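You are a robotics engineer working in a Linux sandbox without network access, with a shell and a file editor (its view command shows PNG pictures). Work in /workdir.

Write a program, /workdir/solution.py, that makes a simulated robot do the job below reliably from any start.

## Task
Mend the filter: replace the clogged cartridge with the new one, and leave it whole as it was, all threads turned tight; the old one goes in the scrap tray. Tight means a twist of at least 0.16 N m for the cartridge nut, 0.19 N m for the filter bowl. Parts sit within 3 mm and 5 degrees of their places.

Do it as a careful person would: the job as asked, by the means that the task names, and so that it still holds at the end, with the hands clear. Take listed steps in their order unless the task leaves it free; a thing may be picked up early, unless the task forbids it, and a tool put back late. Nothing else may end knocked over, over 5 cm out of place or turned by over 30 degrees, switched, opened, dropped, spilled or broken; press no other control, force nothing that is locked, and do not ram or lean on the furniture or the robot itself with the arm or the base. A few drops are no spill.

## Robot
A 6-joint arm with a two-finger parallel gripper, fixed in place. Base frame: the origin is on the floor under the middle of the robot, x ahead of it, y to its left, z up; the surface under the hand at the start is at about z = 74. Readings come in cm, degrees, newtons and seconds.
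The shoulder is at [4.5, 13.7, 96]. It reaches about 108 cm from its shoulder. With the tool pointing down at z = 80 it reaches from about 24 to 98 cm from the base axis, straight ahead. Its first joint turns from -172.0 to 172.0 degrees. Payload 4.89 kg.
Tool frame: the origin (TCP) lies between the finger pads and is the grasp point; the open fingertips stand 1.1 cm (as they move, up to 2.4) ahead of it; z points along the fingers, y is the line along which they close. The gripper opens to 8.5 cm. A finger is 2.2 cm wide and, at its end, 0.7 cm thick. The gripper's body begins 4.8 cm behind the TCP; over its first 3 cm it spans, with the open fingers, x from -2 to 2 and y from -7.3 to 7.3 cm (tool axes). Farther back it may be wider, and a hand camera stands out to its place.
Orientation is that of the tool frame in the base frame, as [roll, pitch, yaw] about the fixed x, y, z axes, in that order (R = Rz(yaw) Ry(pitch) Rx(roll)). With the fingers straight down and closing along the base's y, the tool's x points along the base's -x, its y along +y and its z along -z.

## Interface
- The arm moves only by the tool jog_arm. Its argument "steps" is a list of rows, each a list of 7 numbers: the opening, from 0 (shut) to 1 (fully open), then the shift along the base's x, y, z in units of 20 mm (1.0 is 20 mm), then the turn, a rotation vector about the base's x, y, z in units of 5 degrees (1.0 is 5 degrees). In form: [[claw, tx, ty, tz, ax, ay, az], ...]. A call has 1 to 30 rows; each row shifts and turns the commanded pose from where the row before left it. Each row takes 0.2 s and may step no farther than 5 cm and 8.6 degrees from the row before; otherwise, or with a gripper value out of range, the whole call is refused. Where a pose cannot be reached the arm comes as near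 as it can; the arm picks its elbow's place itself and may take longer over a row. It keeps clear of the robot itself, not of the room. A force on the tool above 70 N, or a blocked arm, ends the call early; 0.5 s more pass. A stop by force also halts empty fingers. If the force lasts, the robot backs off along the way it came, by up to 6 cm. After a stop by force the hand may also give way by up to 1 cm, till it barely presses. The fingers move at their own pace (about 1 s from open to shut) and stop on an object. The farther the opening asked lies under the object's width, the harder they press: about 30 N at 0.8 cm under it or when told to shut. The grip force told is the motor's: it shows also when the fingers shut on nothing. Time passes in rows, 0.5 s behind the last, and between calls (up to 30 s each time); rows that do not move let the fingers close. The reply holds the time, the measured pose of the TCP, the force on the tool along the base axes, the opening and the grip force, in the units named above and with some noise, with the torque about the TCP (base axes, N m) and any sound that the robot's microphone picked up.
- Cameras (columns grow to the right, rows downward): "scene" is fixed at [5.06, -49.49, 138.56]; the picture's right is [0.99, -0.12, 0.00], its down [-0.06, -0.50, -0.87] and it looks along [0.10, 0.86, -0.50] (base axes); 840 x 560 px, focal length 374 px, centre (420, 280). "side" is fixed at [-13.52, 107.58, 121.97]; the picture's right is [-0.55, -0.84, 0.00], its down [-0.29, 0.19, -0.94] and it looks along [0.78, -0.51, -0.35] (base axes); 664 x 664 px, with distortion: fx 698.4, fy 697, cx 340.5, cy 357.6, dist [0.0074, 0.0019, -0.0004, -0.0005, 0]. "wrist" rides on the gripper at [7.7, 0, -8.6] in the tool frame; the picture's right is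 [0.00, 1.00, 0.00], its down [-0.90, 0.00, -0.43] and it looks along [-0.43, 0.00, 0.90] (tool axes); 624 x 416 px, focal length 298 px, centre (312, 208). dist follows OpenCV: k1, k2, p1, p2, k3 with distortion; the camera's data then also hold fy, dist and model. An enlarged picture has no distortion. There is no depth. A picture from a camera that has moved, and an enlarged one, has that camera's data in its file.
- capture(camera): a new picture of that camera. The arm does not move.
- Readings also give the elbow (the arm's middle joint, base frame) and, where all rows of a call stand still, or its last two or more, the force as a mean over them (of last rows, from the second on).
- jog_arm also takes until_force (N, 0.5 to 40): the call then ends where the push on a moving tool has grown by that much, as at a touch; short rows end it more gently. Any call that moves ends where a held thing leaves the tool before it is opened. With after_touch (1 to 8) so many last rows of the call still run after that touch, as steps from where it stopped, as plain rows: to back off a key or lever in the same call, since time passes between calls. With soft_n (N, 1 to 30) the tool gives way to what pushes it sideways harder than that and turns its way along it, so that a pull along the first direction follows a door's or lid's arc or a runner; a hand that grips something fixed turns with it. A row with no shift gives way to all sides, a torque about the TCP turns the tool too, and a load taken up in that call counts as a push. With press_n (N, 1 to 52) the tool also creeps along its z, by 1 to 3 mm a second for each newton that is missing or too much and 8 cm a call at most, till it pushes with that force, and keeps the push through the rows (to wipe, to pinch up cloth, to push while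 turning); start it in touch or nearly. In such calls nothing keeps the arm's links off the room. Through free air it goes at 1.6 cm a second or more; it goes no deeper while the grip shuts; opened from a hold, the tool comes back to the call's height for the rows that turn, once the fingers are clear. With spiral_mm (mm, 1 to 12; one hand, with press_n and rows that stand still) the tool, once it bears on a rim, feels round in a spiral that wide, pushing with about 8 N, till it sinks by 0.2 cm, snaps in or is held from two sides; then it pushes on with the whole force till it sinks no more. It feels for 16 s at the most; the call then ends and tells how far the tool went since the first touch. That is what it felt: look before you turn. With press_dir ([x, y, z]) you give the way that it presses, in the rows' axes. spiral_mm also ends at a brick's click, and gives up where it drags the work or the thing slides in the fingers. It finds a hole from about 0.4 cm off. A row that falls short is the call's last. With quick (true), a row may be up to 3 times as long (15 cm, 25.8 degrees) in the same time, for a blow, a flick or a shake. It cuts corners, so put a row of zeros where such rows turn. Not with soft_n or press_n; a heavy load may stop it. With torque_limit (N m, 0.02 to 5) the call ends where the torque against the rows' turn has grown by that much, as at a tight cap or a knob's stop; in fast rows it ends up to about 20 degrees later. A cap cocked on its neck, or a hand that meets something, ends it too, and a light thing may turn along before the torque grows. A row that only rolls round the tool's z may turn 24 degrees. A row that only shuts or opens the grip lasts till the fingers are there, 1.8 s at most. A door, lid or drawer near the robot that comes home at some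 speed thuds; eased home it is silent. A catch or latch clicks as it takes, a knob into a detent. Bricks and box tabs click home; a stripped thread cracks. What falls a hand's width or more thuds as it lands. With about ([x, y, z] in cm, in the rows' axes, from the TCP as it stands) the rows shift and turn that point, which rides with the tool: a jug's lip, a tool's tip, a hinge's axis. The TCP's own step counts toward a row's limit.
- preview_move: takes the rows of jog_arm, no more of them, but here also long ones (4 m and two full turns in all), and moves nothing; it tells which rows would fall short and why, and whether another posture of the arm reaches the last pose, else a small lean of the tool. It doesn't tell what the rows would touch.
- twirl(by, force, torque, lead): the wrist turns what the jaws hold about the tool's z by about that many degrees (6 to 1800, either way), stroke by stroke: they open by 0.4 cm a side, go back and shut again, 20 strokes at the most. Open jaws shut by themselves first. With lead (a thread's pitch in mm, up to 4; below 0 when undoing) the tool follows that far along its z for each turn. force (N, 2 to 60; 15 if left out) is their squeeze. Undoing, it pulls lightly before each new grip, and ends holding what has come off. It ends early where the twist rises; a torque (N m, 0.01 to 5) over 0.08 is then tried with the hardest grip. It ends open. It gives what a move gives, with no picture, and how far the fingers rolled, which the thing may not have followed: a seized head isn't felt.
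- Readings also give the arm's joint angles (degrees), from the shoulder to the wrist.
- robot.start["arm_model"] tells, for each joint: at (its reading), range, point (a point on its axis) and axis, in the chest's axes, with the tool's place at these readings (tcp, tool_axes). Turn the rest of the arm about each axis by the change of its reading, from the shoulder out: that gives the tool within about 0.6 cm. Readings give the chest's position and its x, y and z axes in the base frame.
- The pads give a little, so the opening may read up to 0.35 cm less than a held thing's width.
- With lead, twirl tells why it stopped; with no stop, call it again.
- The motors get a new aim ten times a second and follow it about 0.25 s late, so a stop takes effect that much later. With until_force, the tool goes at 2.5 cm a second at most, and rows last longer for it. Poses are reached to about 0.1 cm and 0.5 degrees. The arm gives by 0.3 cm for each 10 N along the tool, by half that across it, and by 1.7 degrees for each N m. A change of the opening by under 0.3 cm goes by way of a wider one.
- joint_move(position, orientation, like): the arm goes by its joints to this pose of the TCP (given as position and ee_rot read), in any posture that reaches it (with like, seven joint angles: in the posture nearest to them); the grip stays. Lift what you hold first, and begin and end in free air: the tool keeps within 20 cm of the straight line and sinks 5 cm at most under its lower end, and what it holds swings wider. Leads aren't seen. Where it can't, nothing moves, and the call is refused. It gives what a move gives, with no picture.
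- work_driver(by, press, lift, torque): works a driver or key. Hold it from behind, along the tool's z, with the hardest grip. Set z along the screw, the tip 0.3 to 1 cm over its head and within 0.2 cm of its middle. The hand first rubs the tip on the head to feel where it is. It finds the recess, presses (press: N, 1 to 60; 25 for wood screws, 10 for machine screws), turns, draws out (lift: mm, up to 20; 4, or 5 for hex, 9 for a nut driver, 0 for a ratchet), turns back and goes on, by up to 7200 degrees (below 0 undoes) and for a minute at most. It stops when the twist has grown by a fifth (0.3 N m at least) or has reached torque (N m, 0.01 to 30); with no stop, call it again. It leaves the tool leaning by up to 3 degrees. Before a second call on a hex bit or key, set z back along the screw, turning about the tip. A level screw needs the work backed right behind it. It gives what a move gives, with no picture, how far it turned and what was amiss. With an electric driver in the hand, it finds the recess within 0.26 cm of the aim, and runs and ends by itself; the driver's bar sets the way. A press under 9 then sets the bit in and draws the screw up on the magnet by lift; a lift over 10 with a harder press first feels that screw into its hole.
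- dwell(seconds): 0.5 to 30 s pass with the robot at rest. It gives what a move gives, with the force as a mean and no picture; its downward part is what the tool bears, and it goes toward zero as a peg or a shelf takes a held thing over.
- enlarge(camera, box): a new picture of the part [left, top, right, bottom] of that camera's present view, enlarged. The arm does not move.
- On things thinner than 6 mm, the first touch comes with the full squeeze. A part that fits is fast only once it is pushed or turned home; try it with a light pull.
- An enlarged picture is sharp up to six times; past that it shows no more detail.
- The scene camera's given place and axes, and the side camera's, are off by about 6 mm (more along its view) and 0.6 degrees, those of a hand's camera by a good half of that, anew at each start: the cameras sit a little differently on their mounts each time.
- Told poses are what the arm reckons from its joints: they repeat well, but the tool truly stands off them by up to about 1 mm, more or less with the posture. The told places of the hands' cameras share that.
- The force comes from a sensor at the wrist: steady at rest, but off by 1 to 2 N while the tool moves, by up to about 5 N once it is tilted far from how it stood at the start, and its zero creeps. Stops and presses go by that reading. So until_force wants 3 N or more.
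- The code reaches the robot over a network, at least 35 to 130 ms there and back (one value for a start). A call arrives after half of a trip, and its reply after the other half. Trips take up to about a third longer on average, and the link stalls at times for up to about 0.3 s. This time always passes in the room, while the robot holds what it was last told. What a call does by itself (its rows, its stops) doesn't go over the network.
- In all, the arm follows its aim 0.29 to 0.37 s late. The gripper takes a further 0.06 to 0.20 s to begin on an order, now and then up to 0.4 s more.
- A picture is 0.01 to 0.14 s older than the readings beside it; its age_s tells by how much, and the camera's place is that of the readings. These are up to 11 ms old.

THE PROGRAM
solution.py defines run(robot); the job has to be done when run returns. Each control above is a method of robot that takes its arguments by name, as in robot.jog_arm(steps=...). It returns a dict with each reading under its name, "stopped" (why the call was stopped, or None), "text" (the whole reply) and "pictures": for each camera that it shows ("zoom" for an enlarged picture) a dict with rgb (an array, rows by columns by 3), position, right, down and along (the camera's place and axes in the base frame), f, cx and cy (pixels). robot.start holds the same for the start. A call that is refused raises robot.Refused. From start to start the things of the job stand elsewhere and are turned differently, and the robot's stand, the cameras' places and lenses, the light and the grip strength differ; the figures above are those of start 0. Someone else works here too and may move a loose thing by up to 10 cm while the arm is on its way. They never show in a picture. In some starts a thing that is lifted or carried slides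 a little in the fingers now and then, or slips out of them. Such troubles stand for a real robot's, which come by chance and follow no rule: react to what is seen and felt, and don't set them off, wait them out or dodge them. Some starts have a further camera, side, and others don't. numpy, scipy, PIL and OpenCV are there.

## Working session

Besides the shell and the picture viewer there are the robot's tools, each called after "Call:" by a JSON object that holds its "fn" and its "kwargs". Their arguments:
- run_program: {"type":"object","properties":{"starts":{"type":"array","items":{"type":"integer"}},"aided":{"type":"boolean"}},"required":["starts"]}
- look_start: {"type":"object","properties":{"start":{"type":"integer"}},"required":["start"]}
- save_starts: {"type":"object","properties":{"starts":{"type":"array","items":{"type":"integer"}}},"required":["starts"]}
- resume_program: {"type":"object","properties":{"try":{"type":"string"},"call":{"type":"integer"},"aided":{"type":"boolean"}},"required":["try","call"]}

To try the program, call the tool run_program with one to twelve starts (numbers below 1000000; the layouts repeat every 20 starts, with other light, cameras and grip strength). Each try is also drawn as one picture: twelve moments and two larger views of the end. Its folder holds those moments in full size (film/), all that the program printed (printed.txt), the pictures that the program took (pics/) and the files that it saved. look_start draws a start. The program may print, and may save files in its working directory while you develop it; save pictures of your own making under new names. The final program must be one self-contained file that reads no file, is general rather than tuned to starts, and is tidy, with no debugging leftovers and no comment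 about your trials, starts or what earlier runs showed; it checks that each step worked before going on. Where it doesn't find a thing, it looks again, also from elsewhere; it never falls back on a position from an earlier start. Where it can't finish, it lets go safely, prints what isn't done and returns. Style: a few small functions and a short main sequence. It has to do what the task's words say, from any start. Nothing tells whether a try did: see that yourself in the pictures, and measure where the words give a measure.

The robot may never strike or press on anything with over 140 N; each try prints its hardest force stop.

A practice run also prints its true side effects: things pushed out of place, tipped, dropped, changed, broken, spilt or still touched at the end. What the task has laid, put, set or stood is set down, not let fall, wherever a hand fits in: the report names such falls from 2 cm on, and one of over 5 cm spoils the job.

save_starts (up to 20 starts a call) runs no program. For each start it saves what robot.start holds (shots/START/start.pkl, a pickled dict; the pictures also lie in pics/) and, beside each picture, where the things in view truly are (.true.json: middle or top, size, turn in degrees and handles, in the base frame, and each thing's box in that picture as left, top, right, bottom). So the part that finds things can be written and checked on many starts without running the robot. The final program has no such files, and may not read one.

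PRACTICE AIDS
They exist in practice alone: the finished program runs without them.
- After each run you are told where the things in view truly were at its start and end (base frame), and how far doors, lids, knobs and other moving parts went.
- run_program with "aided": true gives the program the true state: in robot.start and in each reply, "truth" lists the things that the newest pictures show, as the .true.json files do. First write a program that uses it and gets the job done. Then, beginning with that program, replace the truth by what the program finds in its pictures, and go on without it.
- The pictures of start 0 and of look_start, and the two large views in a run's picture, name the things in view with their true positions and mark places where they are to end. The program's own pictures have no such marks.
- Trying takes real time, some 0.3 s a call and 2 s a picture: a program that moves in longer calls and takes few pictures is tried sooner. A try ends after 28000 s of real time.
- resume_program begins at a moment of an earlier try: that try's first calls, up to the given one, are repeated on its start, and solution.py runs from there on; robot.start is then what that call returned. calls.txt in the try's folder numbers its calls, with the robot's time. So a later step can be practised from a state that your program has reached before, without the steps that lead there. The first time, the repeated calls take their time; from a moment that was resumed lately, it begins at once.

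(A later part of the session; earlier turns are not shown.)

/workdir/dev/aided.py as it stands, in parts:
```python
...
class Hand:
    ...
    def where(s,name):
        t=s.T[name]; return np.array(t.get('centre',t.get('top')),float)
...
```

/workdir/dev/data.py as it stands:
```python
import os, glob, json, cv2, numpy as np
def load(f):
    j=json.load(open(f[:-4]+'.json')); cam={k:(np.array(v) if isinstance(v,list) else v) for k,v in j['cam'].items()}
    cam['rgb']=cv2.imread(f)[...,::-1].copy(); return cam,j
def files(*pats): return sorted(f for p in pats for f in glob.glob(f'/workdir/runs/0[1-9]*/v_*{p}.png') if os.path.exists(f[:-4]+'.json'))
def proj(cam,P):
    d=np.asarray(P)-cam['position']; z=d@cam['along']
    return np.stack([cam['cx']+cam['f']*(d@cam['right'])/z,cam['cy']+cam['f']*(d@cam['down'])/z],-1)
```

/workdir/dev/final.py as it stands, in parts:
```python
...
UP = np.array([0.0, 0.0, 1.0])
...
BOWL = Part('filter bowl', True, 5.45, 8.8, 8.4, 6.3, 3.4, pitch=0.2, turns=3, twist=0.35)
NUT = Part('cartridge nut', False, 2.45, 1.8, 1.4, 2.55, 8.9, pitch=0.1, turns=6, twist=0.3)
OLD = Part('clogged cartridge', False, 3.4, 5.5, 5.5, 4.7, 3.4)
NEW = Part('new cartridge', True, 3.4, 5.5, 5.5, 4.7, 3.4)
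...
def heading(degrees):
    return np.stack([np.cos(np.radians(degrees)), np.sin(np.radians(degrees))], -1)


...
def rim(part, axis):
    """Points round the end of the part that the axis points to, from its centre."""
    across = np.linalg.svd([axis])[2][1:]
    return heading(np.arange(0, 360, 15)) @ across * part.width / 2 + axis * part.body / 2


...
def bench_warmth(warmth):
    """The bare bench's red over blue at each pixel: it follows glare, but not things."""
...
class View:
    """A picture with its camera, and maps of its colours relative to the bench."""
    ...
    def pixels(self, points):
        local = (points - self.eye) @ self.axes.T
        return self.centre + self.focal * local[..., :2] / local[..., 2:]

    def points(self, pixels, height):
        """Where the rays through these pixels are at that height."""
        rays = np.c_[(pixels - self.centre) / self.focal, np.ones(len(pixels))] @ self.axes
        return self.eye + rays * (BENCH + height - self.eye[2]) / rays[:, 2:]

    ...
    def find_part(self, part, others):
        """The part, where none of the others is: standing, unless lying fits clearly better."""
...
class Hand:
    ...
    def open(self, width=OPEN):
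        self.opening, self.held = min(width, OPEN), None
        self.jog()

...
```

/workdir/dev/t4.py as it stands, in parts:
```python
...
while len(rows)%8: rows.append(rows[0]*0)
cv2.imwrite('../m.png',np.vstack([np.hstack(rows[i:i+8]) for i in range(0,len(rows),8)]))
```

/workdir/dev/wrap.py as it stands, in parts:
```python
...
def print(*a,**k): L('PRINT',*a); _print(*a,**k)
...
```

Call:
{"fn": "run_program", "kwargs": {"starts": [100,101,110,112,113,114,115,116,117,118,119,120], "aided": true}}

```text
start 100: the program ran to its end; ended at 479 s after 257 calls; force stops 0; side effects: vf old was dropped, not set down; picture: runs/022_start100/film.png
truly, at the start (base frame, cm): new cartridge middle [59.7, 44.3, 76.7], turned 164.0 degrees; cartridge nut middle [62.9, 55.9, 83.8], turned -45.0 degrees; filter bowl middle [62.9, 55.9, 81.8], turned -45.0 degrees; clogged cartridge middle [62.9, 55.9, 80.1], turned -45.0 degrees; scrap top [52.3, 76.4, 74.4], turned -42.0 degrees
truly, at the end (base frame, cm): new cartridge middle [48.3, 38.7, 75.7], turned 130.0 degrees; cartridge nut middle [105.5, 50.0, 75.2], turned -37.0 degrees; filter bowl middle [37.3, 71.9, 76.8], turned 125.0 degrees; clogged cartridge middle [48.7, 76.6, 77.1], turned -97.0 degrees; scrap top [52.3, 76.4, 74.4], turned -42.0 degrees; scrap tray middle [52.3, 76.4, 75.7], turned -42.0 degrees

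start 101: the program ran to its end; ended at 428 s after 239 calls; force stops 0; side effects: vf old was dropped, not set down; picture: runs/022_start101/film.png
truly, at the start (base frame, cm): new cartridge middle [79.4, 37.8, 76.7], turned 1.0 degrees; cartridge nut middle [62.9, 41.7, 83.8], turned -45.0 degrees; filter bowl middle [62.9, 41.7, 81.8], turned -45.0 degrees; clogged cartridge middle [62.9, 41.7, 80.1], turned -45.0 degrees; scrap top [52.3, 62.2, 74.4], turned -42.0 degrees
truly, at the end (base frame, cm): new cartridge middle [79.8, 34.5, 75.7], turned 37.0 degrees; cartridge nut middle [48.3, 41.9, 74.9], turned 32.0 degrees; filter bowl middle [55.9, 34.3, 76.8], turned -43.0 degrees; clogged cartridge middle [71.7, 63.5, 75.7], turned 85.0 degrees; scrap top [51.9, 62.7, 74.4], turned -44.0 degrees

start 110: the program ran to its end; ended at 487 s after 256 calls; force stops 0; side effects: vf old was dropped, not set down; picture: runs/022_start110/film.png
truly, at the start (base frame, cm): new cartridge middle [48.7, 31.0, 76.7], turned 91.0 degrees; cartridge nut middle [55.8, 41.7, 83.8], turned -45.0 degrees; filter bowl middle [55.8, 41.7, 81.8], turned -45.0 degrees; clogged cartridge middle [55.8, 41.7, 80.1], turned -45.0 degrees; scrap top [45.2, 62.2, 74.4], turned -42.0 degrees; scrap tray middle [45.2, 62.2, 75.7], turned -42.0 degrees; leaflet middle [64.1, 74.1, 87.3], turned -39.0 degrees
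truly, at the end (base frame, cm): new cartridge middle [51.9, 36.2, 76.7], turned 47.0 degrees; cartridge nut middle [55.9, 33.7, 74.9], turned 36.0 degrees; filter bowl middle [25.1, 36.3, 76.8], turned -89.0 degrees; clogged cartridge middle [50.4, 50.3, 75.7], turned -136.0 degrees; scrap top [45.2, 62.2, 74.4], turned -42.0 degrees
Withdrawing: the hand was stopped on its way

start 112: the program ran to its end; ended at 461 s after 246 calls; force stops 0; side effects: vf bowl on the floor; vf old was dropped, not set down; picture: runs/022_start112/film.png
truly, at the start (base frame, cm): new cartridge middle [55.5, 34.4, 76.7], turned -179.0 degrees; cartridge nut middle [70.0, 34.7, 83.8], turned -45.0 degrees; filter bowl middle [70.0, 34.7, 81.8], turned -45.0 degrees; clogged cartridge middle [70.0, 34.7, 80.1], turned -45.0 degrees; scrap top [59.4, 55.2, 74.4], turned -42.0 degrees
truly, at the end (base frame, cm): new cartridge middle [53.0, 35.9, 76.7], turned -167.0 degrees; cartridge nut middle [54.2, 42.3, 74.9], turned 32.0 degrees; filter bowl middle [86.1, -21.6, 2.8], turned -102.0 degrees; clogged cartridge middle [65.3, 42.2, 75.9], turned 49.0 degrees; scrap top [59.3, 55.2, 74.4], turned -42.0 degrees

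start 113: the program ran to its end; ended at 482 s after 257 calls; force stops 0; side effects: vf old was dropped, not set down; picture: runs/022_start113/film.png
truly, at the start (base frame, cm): new cartridge middle [62.2, 56.2, 76.7], turned -36.0 degrees; cartridge nut middle [55.9, 48.8, 83.8], turned -45.0 degrees; filter bowl middle [55.9, 48.8, 81.8], turned -45.0 degrees; clogged cartridge middle [55.9, 48.8, 80.1], turned -45.0 degrees; scrap top [45.3, 69.3, 74.4], turned -42.0 degrees
truly, at the end (base frame, cm): new cartridge middle [65.2, 64.0, 75.7], turned -26.0 degrees; cartridge nut middle [56.8, 33.1, 74.9], turned -12.0 degrees; filter bowl middle [32.5, 56.4, 76.8], turned -34.0 degrees; clogged cartridge middle [53.0, 57.1, 76.0], turned 58.0 degrees; scrap top [45.0, 69.6, 74.4], turned -43.0 degrees; scrap tray middle [45.0, 69.6, 75.7], turned -43.0 degrees

start 114: the program ran to its end; ended at 471 s after 262 calls; force stops 0; side effects: vf old was dropped, not set down; picture: runs/022_start114/film.png
truly, at the start (base frame, cm): new cartridge middle [82.9, 26.2, 76.7], turned -5.0 degrees; cartridge nut middle [70.0, 41.7, 83.8], turned -45.0 degrees; filter bowl middle [70.0, 41.7, 81.8], turned -45.0 degrees; clogged cartridge middle [70.0, 41.7, 80.1], turned -45.0 degrees; scrap top [59.4, 62.2, 74.4], turned -42.0 degrees
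truly, at the end (base frame, cm): new cartridge middle [85.1, 18.3, 75.7], turned 30.0 degrees; cartridge nut middle [59.2, 43.4, 74.9], turned 37.0 degrees; filter bowl middle [64.4, 36.4, 78.4], turned 3.0 degrees; clogged cartridge middle [61.7, 47.3, 75.7], turned -131.0 degrees

start 115: the program ran to its end; ended at 505 s after 270 calls; force stops 0; side effects: vf old was dropped, not set down; picture: runs/022_start115/film.png
truly, at the start (base frame, cm): new cartridge middle [66.0, 26.4, 76.7], turned 81.0 degrees; cartridge nut middle [55.9, 48.8, 83.8], turned -45.0 degrees; filter bowl middle [55.9, 48.8, 81.8], turned -45.0 degrees; clogged cartridge middle [55.9, 48.8, 80.1], turned -45.0 degrees; scrap top [45.3, 69.3, 74.4], turned -42.0 degrees; scrap tray middle [45.3, 69.3, 75.7], turned -42.0 degrees
truly, at the end (base frame, cm): new cartridge middle [55.6, 40.2, 75.7], turned 70.0 degrees; cartridge nut middle [55.7, 34.6, 74.9], turned 56.0 degrees; filter bowl middle [44.8, 34.8, 76.8], turned -23.0 degrees; clogged cartridge middle [58.7, 62.4, 75.7], turned -99.0 degrees; scrap top [44.8, 69.8, 74.4], turned -44.0 degrees

start 116: the program crashed; ended at 284 s after 156 calls; force stops 0; side effects: none; picture: runs/022_start116/film.png
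truly, at the start (base frame, cm): new cartridge middle [55.9, 30.1, 76.7], turned -74.0 degrees; cartridge nut middle [55.9, 41.7, 83.8], turned -45.0 degrees; filter bowl middle [55.9, 41.7, 81.8], turned -45.0 degrees; clogged cartridge middle [55.9, 41.7, 80.1], turned -45.0 degrees; scrap top [45.3, 62.2, 74.4], turned -42.0 degrees
truly, at the end (base frame, cm): new cartridge middle [55.9, 30.1, 76.7], turned -74.0 degrees; cartridge nut middle [24.0, 41.9, 74.9], turned -56.0 degrees; filter bowl middle [44.1, 33.4, 78.4], turned 4.0 degrees; clogged cartridge middle [55.9, 41.7, 80.1], turned -45.0 degrees; scrap top [45.3, 62.2, 74.4], turned -42.0 degrees
Traceback (most recent call last):
  File "solution.py", line 703, in run
    try: _run(spy)
         ~~~~^^^^^
  File "solution.py", line 739, in _run
    _shots(hand,site,part,rnd)
    ~~~~~~^^^^^^^^^^^^^^^^^^^^
  File "solution.py", line 727, in _shots
    far(hand,part)
    ~~~^^^^^^^^^^^
  File "solution.py", line 723, in far
    hand.overlook(xy+[rnd.uniform(-8,8),rnd.uniform(-8,8)],back,turn); hand.look()
    ~~~~~~~~~~~~~^^^^^^^^^^^^^^^^^^^^^^^^^^^^^^^^^^^^^^^^^^^^^^^^^^^^
  File "solution.py", line 282, in overlook
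    self.travel(radius * heading(bearing(xy)), bearing(xy) + turn, height)
    ~~~~~~~~~~~^^^^^^^^^^^^^^^^^^^^^^^^^^^^^^^^^^^^^^^^^^^^^^^^^^^^^^^^^^^
  File "solution.py", line 277, in travel
    raise Mishap('the hand was stopped on its way')
<run_path>.Mishap: the hand was stopped on its way

start 117: the program ran to its end; ended at 460 s after 259 calls; force stops 0; side effects: vf old was dropped, not set down; picture: runs/022_start117/film.png
truly, at the start (base frame, cm): new cartridge middle [53.9, 35.6, 76.7], turned 38.0 degrees; cartridge nut middle [66.5, 45.3, 83.8], turned -45.0 degrees; filter bowl middle [66.5, 45.3, 81.8], turned -45.0 degrees; clogged cartridge middle [66.5, 45.3, 80.1], turned -45.0 degrees; scrap top [55.8, 65.8, 74.4], turned -42.0 degrees
truly, at the end (base frame, cm):

start 118: the program ran to its end; ended at 518 s after 275 calls; force stops 0; side effects: vf nut on the floor; vf old was dropped, not set down; picture: runs/022_start118/film.png
truly, at the start (base frame, cm): new cartridge middle [71.1, 23.9, 76.7], turned -98.0 degrees; cartridge nut middle [59.4, 45.3, 83.8], turned -45.0 degrees; filter bowl middle [59.4, 45.3, 81.8], turned -45.0 degrees; clogged cartridge middle [59.4, 45.3, 80.1], turned -45.0 degrees; scrap top [48.8, 65.8, 74.4], turned -42.0 degrees
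truly, at the end (base frame, cm): new cartridge middle [71.1, 23.9, 76.7], turned -98.0 degrees; cartridge nut middle [-4.5, 81.3, 1.3], turned -31.0 degrees; filter bowl middle [53.8, 40.9, 78.4], turned 3.0 degrees; clogged cartridge middle [39.4, 50.7, 75.7], turned 122.0 degrees

start 119: the program ran to its end; ended at 438 s after 227 calls; force stops 0; side effects: vf nut on the floor; vf old was dropped, not set down; picture: runs/022_start119/film.png
truly, at the start (base frame, cm): new cartridge middle [73.1, 40.4, 76.7], turned 40.0 degrees; cartridge nut middle [66.5, 52.3, 83.8], turned -45.0 degrees; filter bowl middle [66.5, 52.3, 81.8], turned -45.0 degrees; clogged cartridge middle [66.5, 52.3, 80.1], turned -45.0 degrees; scrap top [55.9, 72.8, 74.4], turned -42.0 degrees
truly, at the end (base frame, cm): new cartridge middle [84.4, 38.6, 75.7], turned 148.0 degrees; cartridge nut middle [1.6, 180.9, 0.9], turned 102.0 degrees; filter bowl middle [62.1, 38.6, 76.8], turned 7.0 degrees; clogged cartridge middle [72.3, 70.7, 75.7], turned -131.0 degrees; scrap top [54.8, 74.0, 74.4], turned -47.0 degrees

start 120: the program ran to its end; ended at 475 s after 244 calls; force stops 0; side effects: vf old was dropped, not set down; picture: runs/022_start120/film.png
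truly, at the start (base frame, cm): new cartridge middle [59.7, 44.4, 76.7], turned 164.0 degrees; cartridge nut middle [62.9, 55.9, 83.8], turned -45.0 degrees; filter bowl middle [62.9, 55.9, 81.8], turned -45.0 degrees; clogged cartridge middle [62.9, 55.9, 80.1], turned -45.0 degrees; scrap top [52.3, 76.4, 74.4], turned -42.0 degrees
truly, at the end (base frame, cm): new cartridge middle [56.2, 48.3, 75.6], turned 44.0 degrees; cartridge nut middle [54.5, 45.9, 74.9], turned -21.0 degrees; filter bowl middle [50.2, 59.7, 76.8], turned 22.0 degrees; clogged cartridge middle [70.0, 78.1, 75.6], turned -133.0 degrees; scrap top [52.1, 76.7, 74.4], turned -43.0 degrees; scrap tray middle [52.1, 76.7, 75.7], turned -43.0 degrees
```

```bash
cd /workdir/dev && cat > ev.py <<'E'
from data import *
import sys,importlib,pickle,time,re
from multiprocessing import Pool
cv2.setNumThreads(1)
m=importlib.import_module(sys.argv[1]); globals().update({k:v for k,v in vars(m).items() if not k.startswith('__')})
P={'cnut':NUT,'cloggedc':OLD,'newc':NEW,'filterbowl':BOWL,'cartridge':NEW,'nut':NUT,'bowl':BOWL}
def samples():
    S=[]
    for f in sorted(glob.glob('/workdir/runs/0[12]*/v_*.png')):
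        if not os.path.exists(f[:-4]+'.json'): continue
        w=f[:-4].split('/')[-1].split('_'); kind='_'.join(w[2:-1])
        if w[-1] not in P or kind not in('far','hover','over','search','see_below'): continue
        j=json.load(open(f[:-4]+'.json')); part=P[w[-1]]; T=j['truth']
        if part.name not in T or 'scrap' not in T: continue
        t=T[part.name]; c=np.array(t['centre']); axis=np.array(T['scrap']['top'][:2])+[10.6,-20.5]
        if c[2]<73 or c[2]>79 or np.linalg.norm(c[:2]-axis)<4.5 or 12<t['tilt']<78 or 102<t['tilt']<168: continue
        cam=j['cam']; px=proj({k:np.array(v) for k,v in cam.items()},c)
        if not(30<px[0]<594 and 25<px[1]<(240 if abs(px[0]-312)>70 else 370)): continue
        lying=abs(t['tilt']-90)<20
        tray=np.linalg.norm(c[:2]-T['scrap']['top'][:2])<6.5
        S.append(dict(f=f,part=w[-1],c=c,lying=lying,flip=t['tilt']>160,yaw=t['yaw']+90,axis=axis,tray=tray,near=cam['position'][2]<105,
            oth=[(np.array(T[p.name]['centre'][:2]),p.width/2) for p in(BOWL,NUT,OLD,NEW) if p!=part and p.name in T and (p is not NEW or T[p.name]['centre'][2]>79)]))
    return S
def one(s):
    cam,j=load(s['f']); part=P[s['part']]; t0=time.process_time(); v=View(cam,0,j['w']); oth=[(s['axis'],3.5)]+s['oth']
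    a=v.find_part(part,oth); cpu=time.process_time()-t0
    r=dict(s,fit=a.fit,xy=a.xy,ax=a.axis,cpu=cpu,name=part.name)
    r['err']=99 if a.xy is None else np.linalg.norm(a.xy-s['c'][:2])
    r['pose']=a.xy is not None and (bool(a.axis[2])!=s['lying']) and (not s['lying'] or abs(a.axis[:2]@heading(s['yaw']))>0.94)
    if FALSE and not s['near']:
        b=v.find_part(part,oth+[(s['c'][:2],4)]); r['false']=b.fit; r['fxy']=b.xy
    return r
FALSE='-f' in sys.argv
if __name__=='__main__':
    S=samples(); only=[a for a in sys.argv[2:] if a[0]!='-']
    if only: S=[s for s in S if P[s['part']].name.split()[0] in only or P[s['part']].name.split()[1] in only]
    if '-h' in sys.argv: S=S[::2]
    R=Pool(2).map(one,S,4); pickle.dump(R,open('ev.pkl','wb'))
    print(len(R),'cpu %.2f'%np.mean([r['cpu'] for r in R]))
    keys=sorted({(r['name'],r['lying'],r['tray'],r['near']) for r in R})
    for k in keys:
        G=[r for r in R if (r['name'],r['lying'],r['tray'],r['near'])==k]
        ok=[r for r in G if r['err']<2]; 
        print(f"{k[0]:18s}{'lying' if k[1] else 'up':6s}{'tray' if k[2] else '':5s}{'near' if k[3] else 'far':5s} n{len(G):4d} lost{len(G)-len(ok):3d} pose{sum(not r['pose'] for r in ok):3d}",
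          'fit',np.percentile([r['fit'] for r in ok] or [0],[0,10,50]).round(2),'err',np.percentile([r['err'] for r in ok] or [0],[50,90]).round(2),
          *(['false',np.percentile([r['false'] for r in G],[50,90,100]).round(2)] if 'false' in G[0] else []))
E
time python ev.py final -f
```

```text
728 cpu 0.34
cartridge nut     up         far   n  59 lost  1 pose 12 fit [0.75 0.84 0.94] err [0.38 0.64] false [0.68 0.78 0.84]
cartridge nut     up         near  n  76 lost  4 pose  2 fit [0.32 0.89 0.97] err [0.32 0.55]
cartridge nut     lying      far   n   8 lost  3 pose  2 fit [0.6  0.64 0.79] err [0.45 0.53] false [0.69 0.73 0.74]
cartridge nut     lying      near  n   6 lost  0 pose  2 fit [0.46 0.49 0.64] err [0.46 0.55]
clogged cartridge up         far   n   4 lost  4 pose  0 fit [0. 0. 0.] err [0. 0.] false [0.37 0.42 0.43]
clogged cartridge up         near  n   3 lost  2 pose  1 fit [0.26 0.26 0.26] err [1.34 1.34]
clogged cartridge up    tray far   n  24 lost 11 pose  4 fit [0.04 0.26 0.45] err [0.95 1.39] false [0.32 0.39 0.49]
clogged cartridge up    tray near  n  18 lost 12 pose  0 fit [0.07 0.15 0.37] err [1.07 1.23]
clogged cartridge lying      far   n  24 lost  7 pose 12 fit [0.4  0.51 0.61] err [0.9  1.43] false [0.29 0.4  0.48]
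clogged cartridge lying      near  n  18 lost  3 pose 11 fit [0.35 0.45 0.59] err [0.89 1.3 ]
clogged cartridge lying tray far   n   8 lost  2 pose  2 fit [0.42 0.48 0.73] err [0.53 0.86] false [0.33 0.5  0.53]
clogged cartridge lying tray near  n   6 lost  1 pose  2 fit [0.57 0.58 0.71] err [0.26 1.14]
filter bowl       up         far   n  33 lost  1 pose  0 fit [0.66 0.82 0.93] err [0.35 0.77] false [0.48 0.54 0.61]
filter bowl       up         near  n 106 lost  0 pose  0 fit [0.44 0.73 0.85] err [0.26 0.51]
filter bowl       lying      far   n  60 lost  7 pose  2 fit [0.42 0.57 0.71] err [0.34 0.8 ] false [0.41 0.52 0.65]
filter bowl       lying      near  n  45 lost  3 pose  2 fit [0.33 0.48 0.58] err [0.32 0.59]
new cartridge     up         far   n  54 lost  3 pose  2 fit [0.45 0.63 0.88] err [0.4  0.69] false [0.42 0.52 0.68]
new cartridge     up         near  n 105 lost  0 pose  0 fit [0.32 0.81 0.94] err [0.3  0.54]
new cartridge     lying      far   n  44 lost  2 pose  4 fit [0.55 0.72 0.81] err [0.39 0.71] false [0.44 0.55 0.64]
new cartridge     lying      near  n  27 lost  0 pose  0 fit [0.42 0.55 0.75] err [0.3  0.57]
real	3m5.165s
user	5m35.968s
sys	0m27.483s
```

```bash
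cd /workdir/dev && cat > sv.py <<'E'
from data import *
import sys,importlib,pickle
m=importlib.import_module(sys.argv[1]); globals().update({k:v for k,v in vars(m).items() if not k.startswith('__')})
P={p.name:p for p in(NUT,OLD,NEW,BOWL)}
R=[r for r in pickle.load(open('ev.pkl','rb')) if eval(sys.argv[2],{},r)]
N=int(sys.argv[3]) if len(sys.argv)>3 else 24
false='-f' in sys.argv
print(len(R)); R=R[::max(1,len(R)//N)][:N]; rows=[]; W=150
for r in R:
    part=P[r['name']]; cam,j=load(r['f']); v=View(cam,0,j['w']); c=np.r_[r['fxy'],r['c'][2]] if false else r['c']; px=v.pixels(c)
    h=int(max(part.height,3)*0.8*v.focal/np.linalg.norm(c-v.eye))+8; K=W/(2*h); M=np.array([[K,0,(h-px[0])*K],[0,K,(h-px[1])*K]])
    ims=[cv2.warpAffine(np.ascontiguousarray(i),M,(W,W),flags=cv2.INTER_LINEAR) for i in (np.uint8(255*(cam['rgb'][...,::-1]/255)**0.7),np.uint8(np.dstack([v.solid*200,v.solid*120+v.pale*100,v.solid*120+v.pale*100])))]
    if r['xy'] is not None and not false:
        ax=r['ax']; cc=np.r_[r['xy'],74+(part.height if ax[2] else part.width)/2]
        Q=v.pixels(cc+np.vstack([rim(part,ax),rim(part,-ax)])); Q=(Q@M[:,:2].T+M[:,2]).clip(-999,999).astype(np.int32); cv2.polylines(ims[1],[cv2.convexHull(Q)],True,(0,255,0) if ax[2] else (0,0,255),1)
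    cv2.putText(ims[0],f"{r['false'] if false else r['fit']:.2f} {r['f'].split('start')[1][:9]}",(2,12),0,0.42,(255,0,0),1); rows.append(np.hstack(ims))
while len(rows)%6: rows.append(rows[0]*0)
cv2.imwrite('../m.png',np.vstack([np.hstack(rows[i:i+6]) for i in range(0,len(rows),6)]))
E
python sv.py final "name[:4]!='clog' and (err>2 or fit<0.5)" 42
```

```text
39
```

View /workdir/m.png

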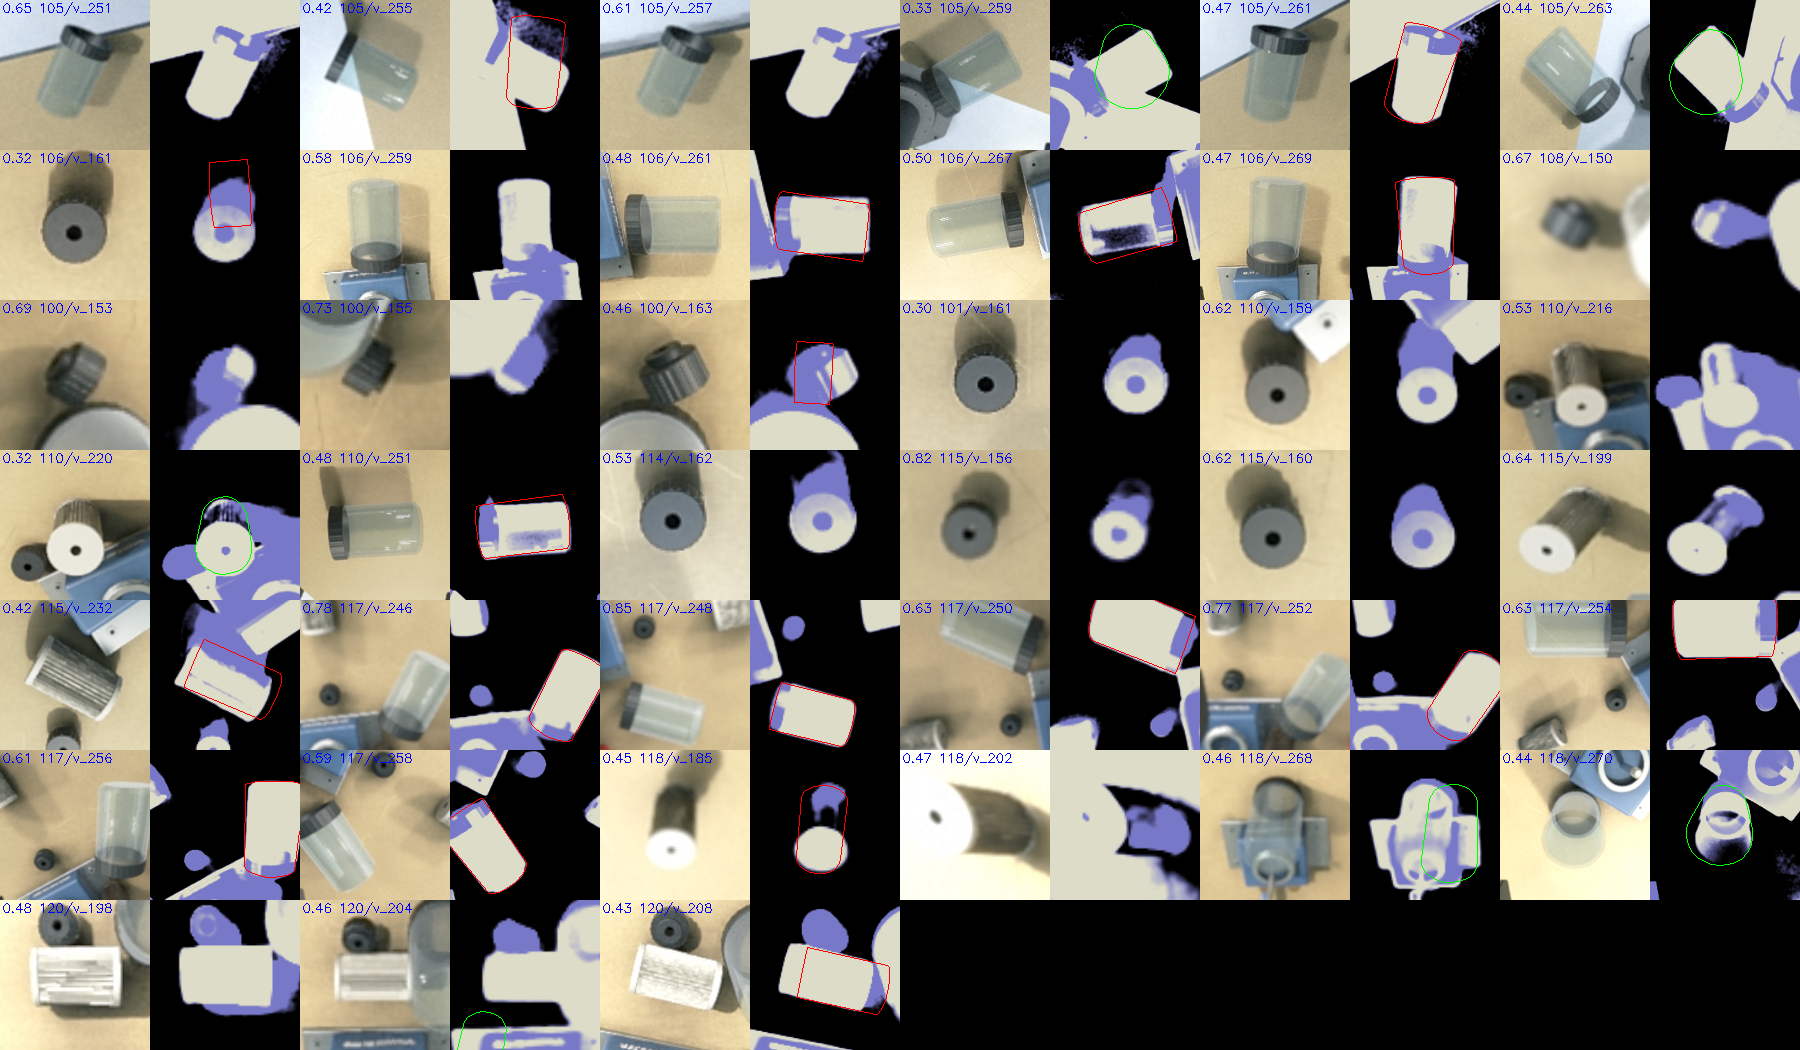

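```bash
cd /workdir/dev && python sv.py final "name[:4]=='clog' and not tray" 48
```

```text
49
```

View /workdir/m.png

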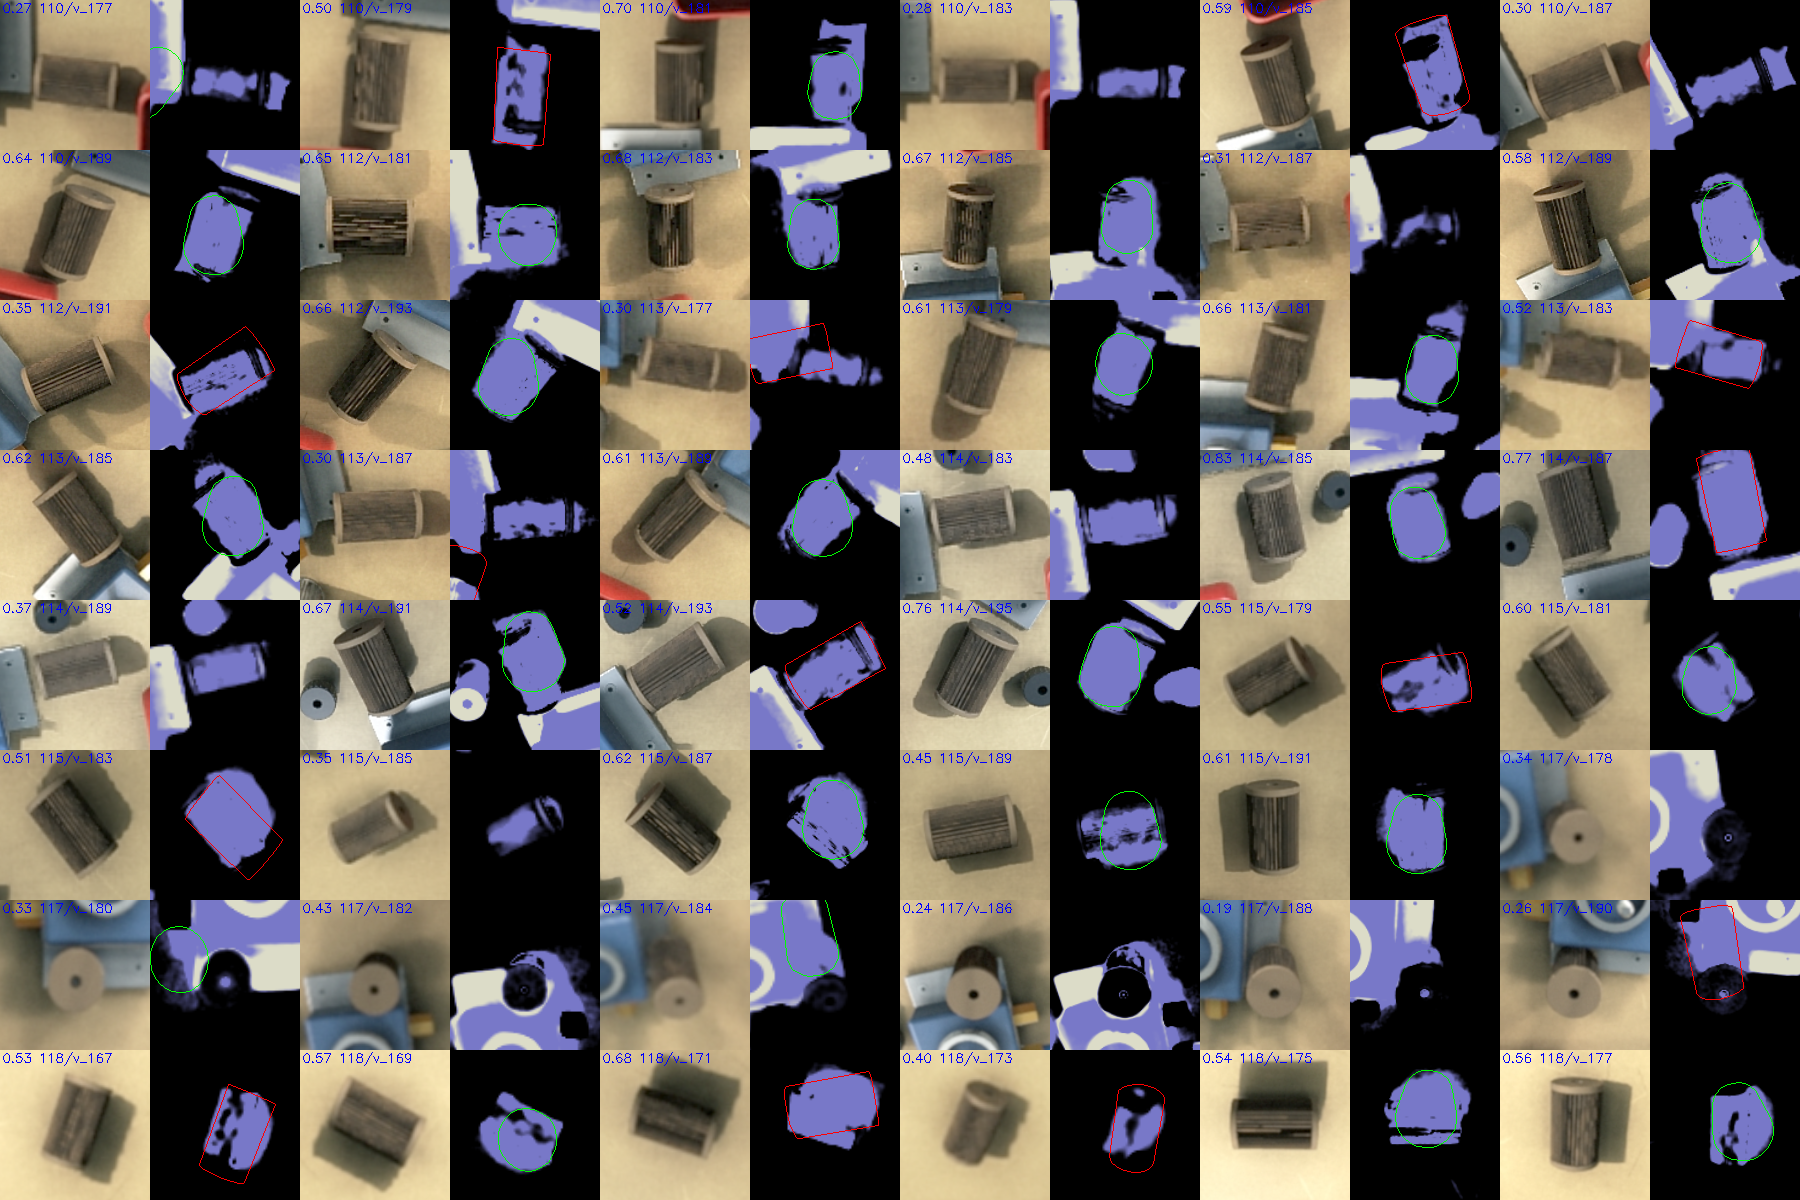

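```bash
cd /workdir/dev && cat > px.py <<'E'
import sys; sys.argv=['','final']
from ev import *
def feats(cam):
    smooth = cv2.GaussianBlur(cam['rgb'].astype(np.float32), (0, 0), 1.0)
    L=np.log(smooth+4); r,g,b=L.transpose(2,0,1)
    w=r-b; local=bench_warmth(w); bare=(abs(w-local)<0.07)
    wt=bare+1e-3; rg=r-g
    lrg=cv2.blur(np.where(bare,rg,np.median(rg[bare]))*wt,(91,91))/cv2.blur(wt,(91,91))
    return np.dstack([local-w, rg-lrg, g-np.median(g[bare]), local])
def mask(v,part,t,scale,pad=0):
    ax=np.r_[heading(t['yaw']+90),0] if abs(t['tilt']-90)<30 else UP
    Q=v.pixels(np.array(t['centre'])+scale*np.vstack([rim(part,ax),rim(part,-ax)]))
    m=np.zeros(v.cool.shape,np.uint8); cv2.fillConvexPoly(m,cv2.convexHull(Q.clip(-2000,2000).astype(np.int32)),1)
    return cv2.dilate(m,np.ones((2*pad+1,2*pad+1)))>0
def one(s):
    if s['tray'] or not s['near'] or '117' in s['f'] and 'bowl' in s['f']: return None
    cam,j=load(s['f']); v=View(cam,0,j['w']); F=feats(cam); part=P[s['part']]; T=j['truth']
    ins=mask(v,part,T[part.name],0.6)
    out=mask(v,part,T[part.name],1,45)&~v.fingers&(v.red<0.1)
    for p in (BOWL,NUT,OLD,NEW):
        if p.name in T and T[p.name]['centre'][2]>73: out&=~mask(v,p,T[p.name],1.1,10)
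    pts=v.points(np.argwhere(out)[:,::-1],0)[:,:2]; far=np.linalg.norm(pts-s['axis'],axis=1)>9.5
    rng=np.random.default_rng(0); I=F[ins]; O=F[out][far]
    return part.name,I[rng.integers(len(I),size=150)],O[rng.integers(len(O),size=600)] if len(O) else O
if __name__=='__main__':
    R=[r for r in Pool(2).map(one,samples(),4) if r]; pickle.dump(R,open('px.pkl','wb'))
E
python px.py && cat > px2.py <<'E'
import pickle,numpy as np,cv2
R=pickle.load(open('px.pkl','rb'))
O=np.vstack([r[2] for r in R]); G={'lit':O[O[:,2]>-0.3],'shadow':O[(O[:,2]<-0.3)&(O[:,2]>-1)],'deep':O[O[:,2]<-1]}
for n in sorted({r[0] for r in R}): G[n]=np.vstack([r[1] for r in R if r[0]==n])
rows=[[],[]]
for n,X in G.items():
    print(f'{n:18s}',len(X),*[np.percentile(X[:,i],[2,10,50,90,98]).round(2) for i in range(3)])
    for k,(i,lo,hi) in enumerate(((1,-0.4,0.3),(2,-3,1))):
        H=np.histogram2d(X[:,i],X[:,0],bins=(130,130),range=((lo,hi),(-0.4,0.9)))[0][::-1]
        im=cv2.applyColorMap(np.uint8(255*(H/H.max())**0.4),cv2.COLORMAP_INFERNO); im=cv2.resize(im,(260,260),interpolation=0)
        for x in (0,0.2,0.4): cv2.line(im,(int((x+.4)*200),0),(int((x+.4)*200),259),(90,90,90))
        for y in ((-0.1,0,0.1) if k==0 else (0,-1,-2)): yy=int((hi-y)/(hi-lo)*260); cv2.line(im,(0,yy),(259,yy),(90,90,90))
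        cv2.putText(im,n,(2,12),0,0.45,(255,255,255)); rows[k].append(im)
cv2.imwrite('../m.png',np.vstack([np.hstack(r) for r in rows]))
E
python px2.py
```

```text
lit                211023 [-0.02 -0.01 -0.    0.01  0.02] [-0.02 -0.01 -0.    0.01  0.02] [-0.23 -0.09  0.01  0.08  0.14]
shadow             15139 [-0.07 -0.03  0.    0.04  0.42] [-0.11 -0.03 -0.    0.02  0.05] [-0.92 -0.79 -0.51 -0.32 -0.3 ]
deep               638 [-0.1  -0.04  0.05  0.64  0.74] [-0.38 -0.27 -0.05  0.03  0.1 ] [-1.94 -1.5  -1.11 -1.02 -1.  ]
cartridge nut      12300 [0.16 0.41 0.58 0.68 0.73] [-0.37 -0.32 -0.25 -0.16 -0.06] [-2.75 -1.94 -1.32 -0.92 -0.68]
clogged cartridge  3150 [-0.08  0.02  0.11  0.19  0.24] [-0.12 -0.08 -0.02  0.02  0.05] [-2.48 -1.86 -1.32 -0.66 -0.46]
filter bowl        21750 [0.19 0.27 0.38 0.53 0.58] [-0.25 -0.22 -0.16 -0.11 -0.08] [-0.86 -0.71 -0.32 -0.13 -0.02]
new cartridge      19800 [0.17 0.26 0.38 0.45 0.48] [-0.18 -0.14 -0.11 -0.07 -0.04] [-1.46 -0.5   0.11  0.24  0.29]
```

View /workdir/m.png

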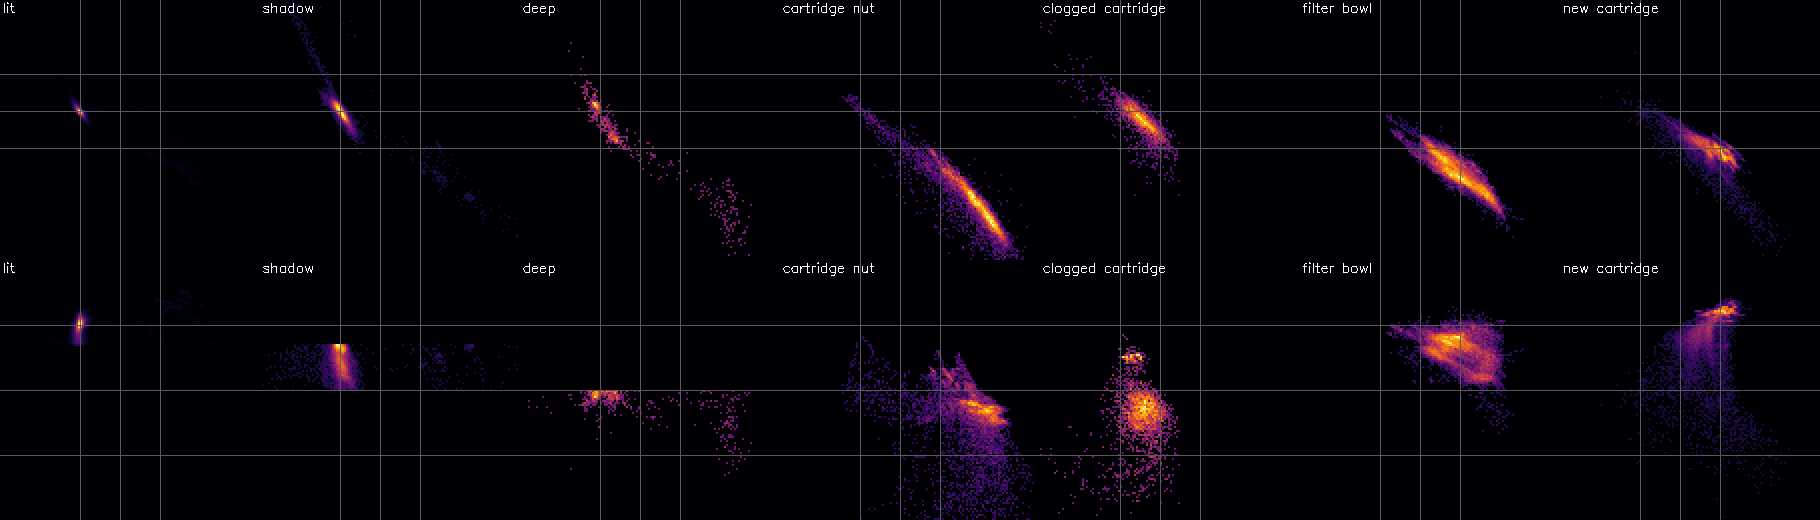

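```bash
cd /workdir/dev && cat > t5.py <<'E'
from data import *
import sys
def bench_level(y):
    local = np.median(y[y > 0.12])
    for _ in range(6):
        bare = abs(y - local) < 0.04
        weight = bare + 1e-3
        local = cv2.blur(np.where(bare, y, local) * weight, (91, 91)) / cv2.blur(weight, (91, 91))
    return local
rows=[]
for f in sys.argv[1:]:
    cam,j=load(glob.glob('/workdir/runs/'+f+'*png')[0])
    smooth = cv2.GaussianBlur(cam['rgb'].astype(np.float32), (0, 0), 1.0)
    r,g,b=np.log(smooth+4).transpose(2,0,1)
    y=0.25*r+0.75*g-b; t=bench_level(y)-y
    vis=np.dstack([np.clip((t-0.03)/0.05,0,1),np.clip(t/0.3,0,1),np.clip(-t/0.08,0,1)])
    rows.append(np.hstack([cam['rgb'][...,::-1],np.uint8(vis*255)]))
im=np.vstack([np.hstack(rows[i:i+2]) for i in range(0,len(rows),2)])
cv2.imwrite('../m.png',cv2.resize(im,None,fx=0.75,fy=0.75,interpolation=cv2.INTER_AREA))
E
python t5.py 020_start31/v_165 020_start31/v_255 022_start118/v_202 022_start118/v_185 021_start105/v_003 022_start110/v_183 022_start115/v_183 021_start106/v_267 021_start102/v_003 021_start109/v_185
```

```text
(no output)
```

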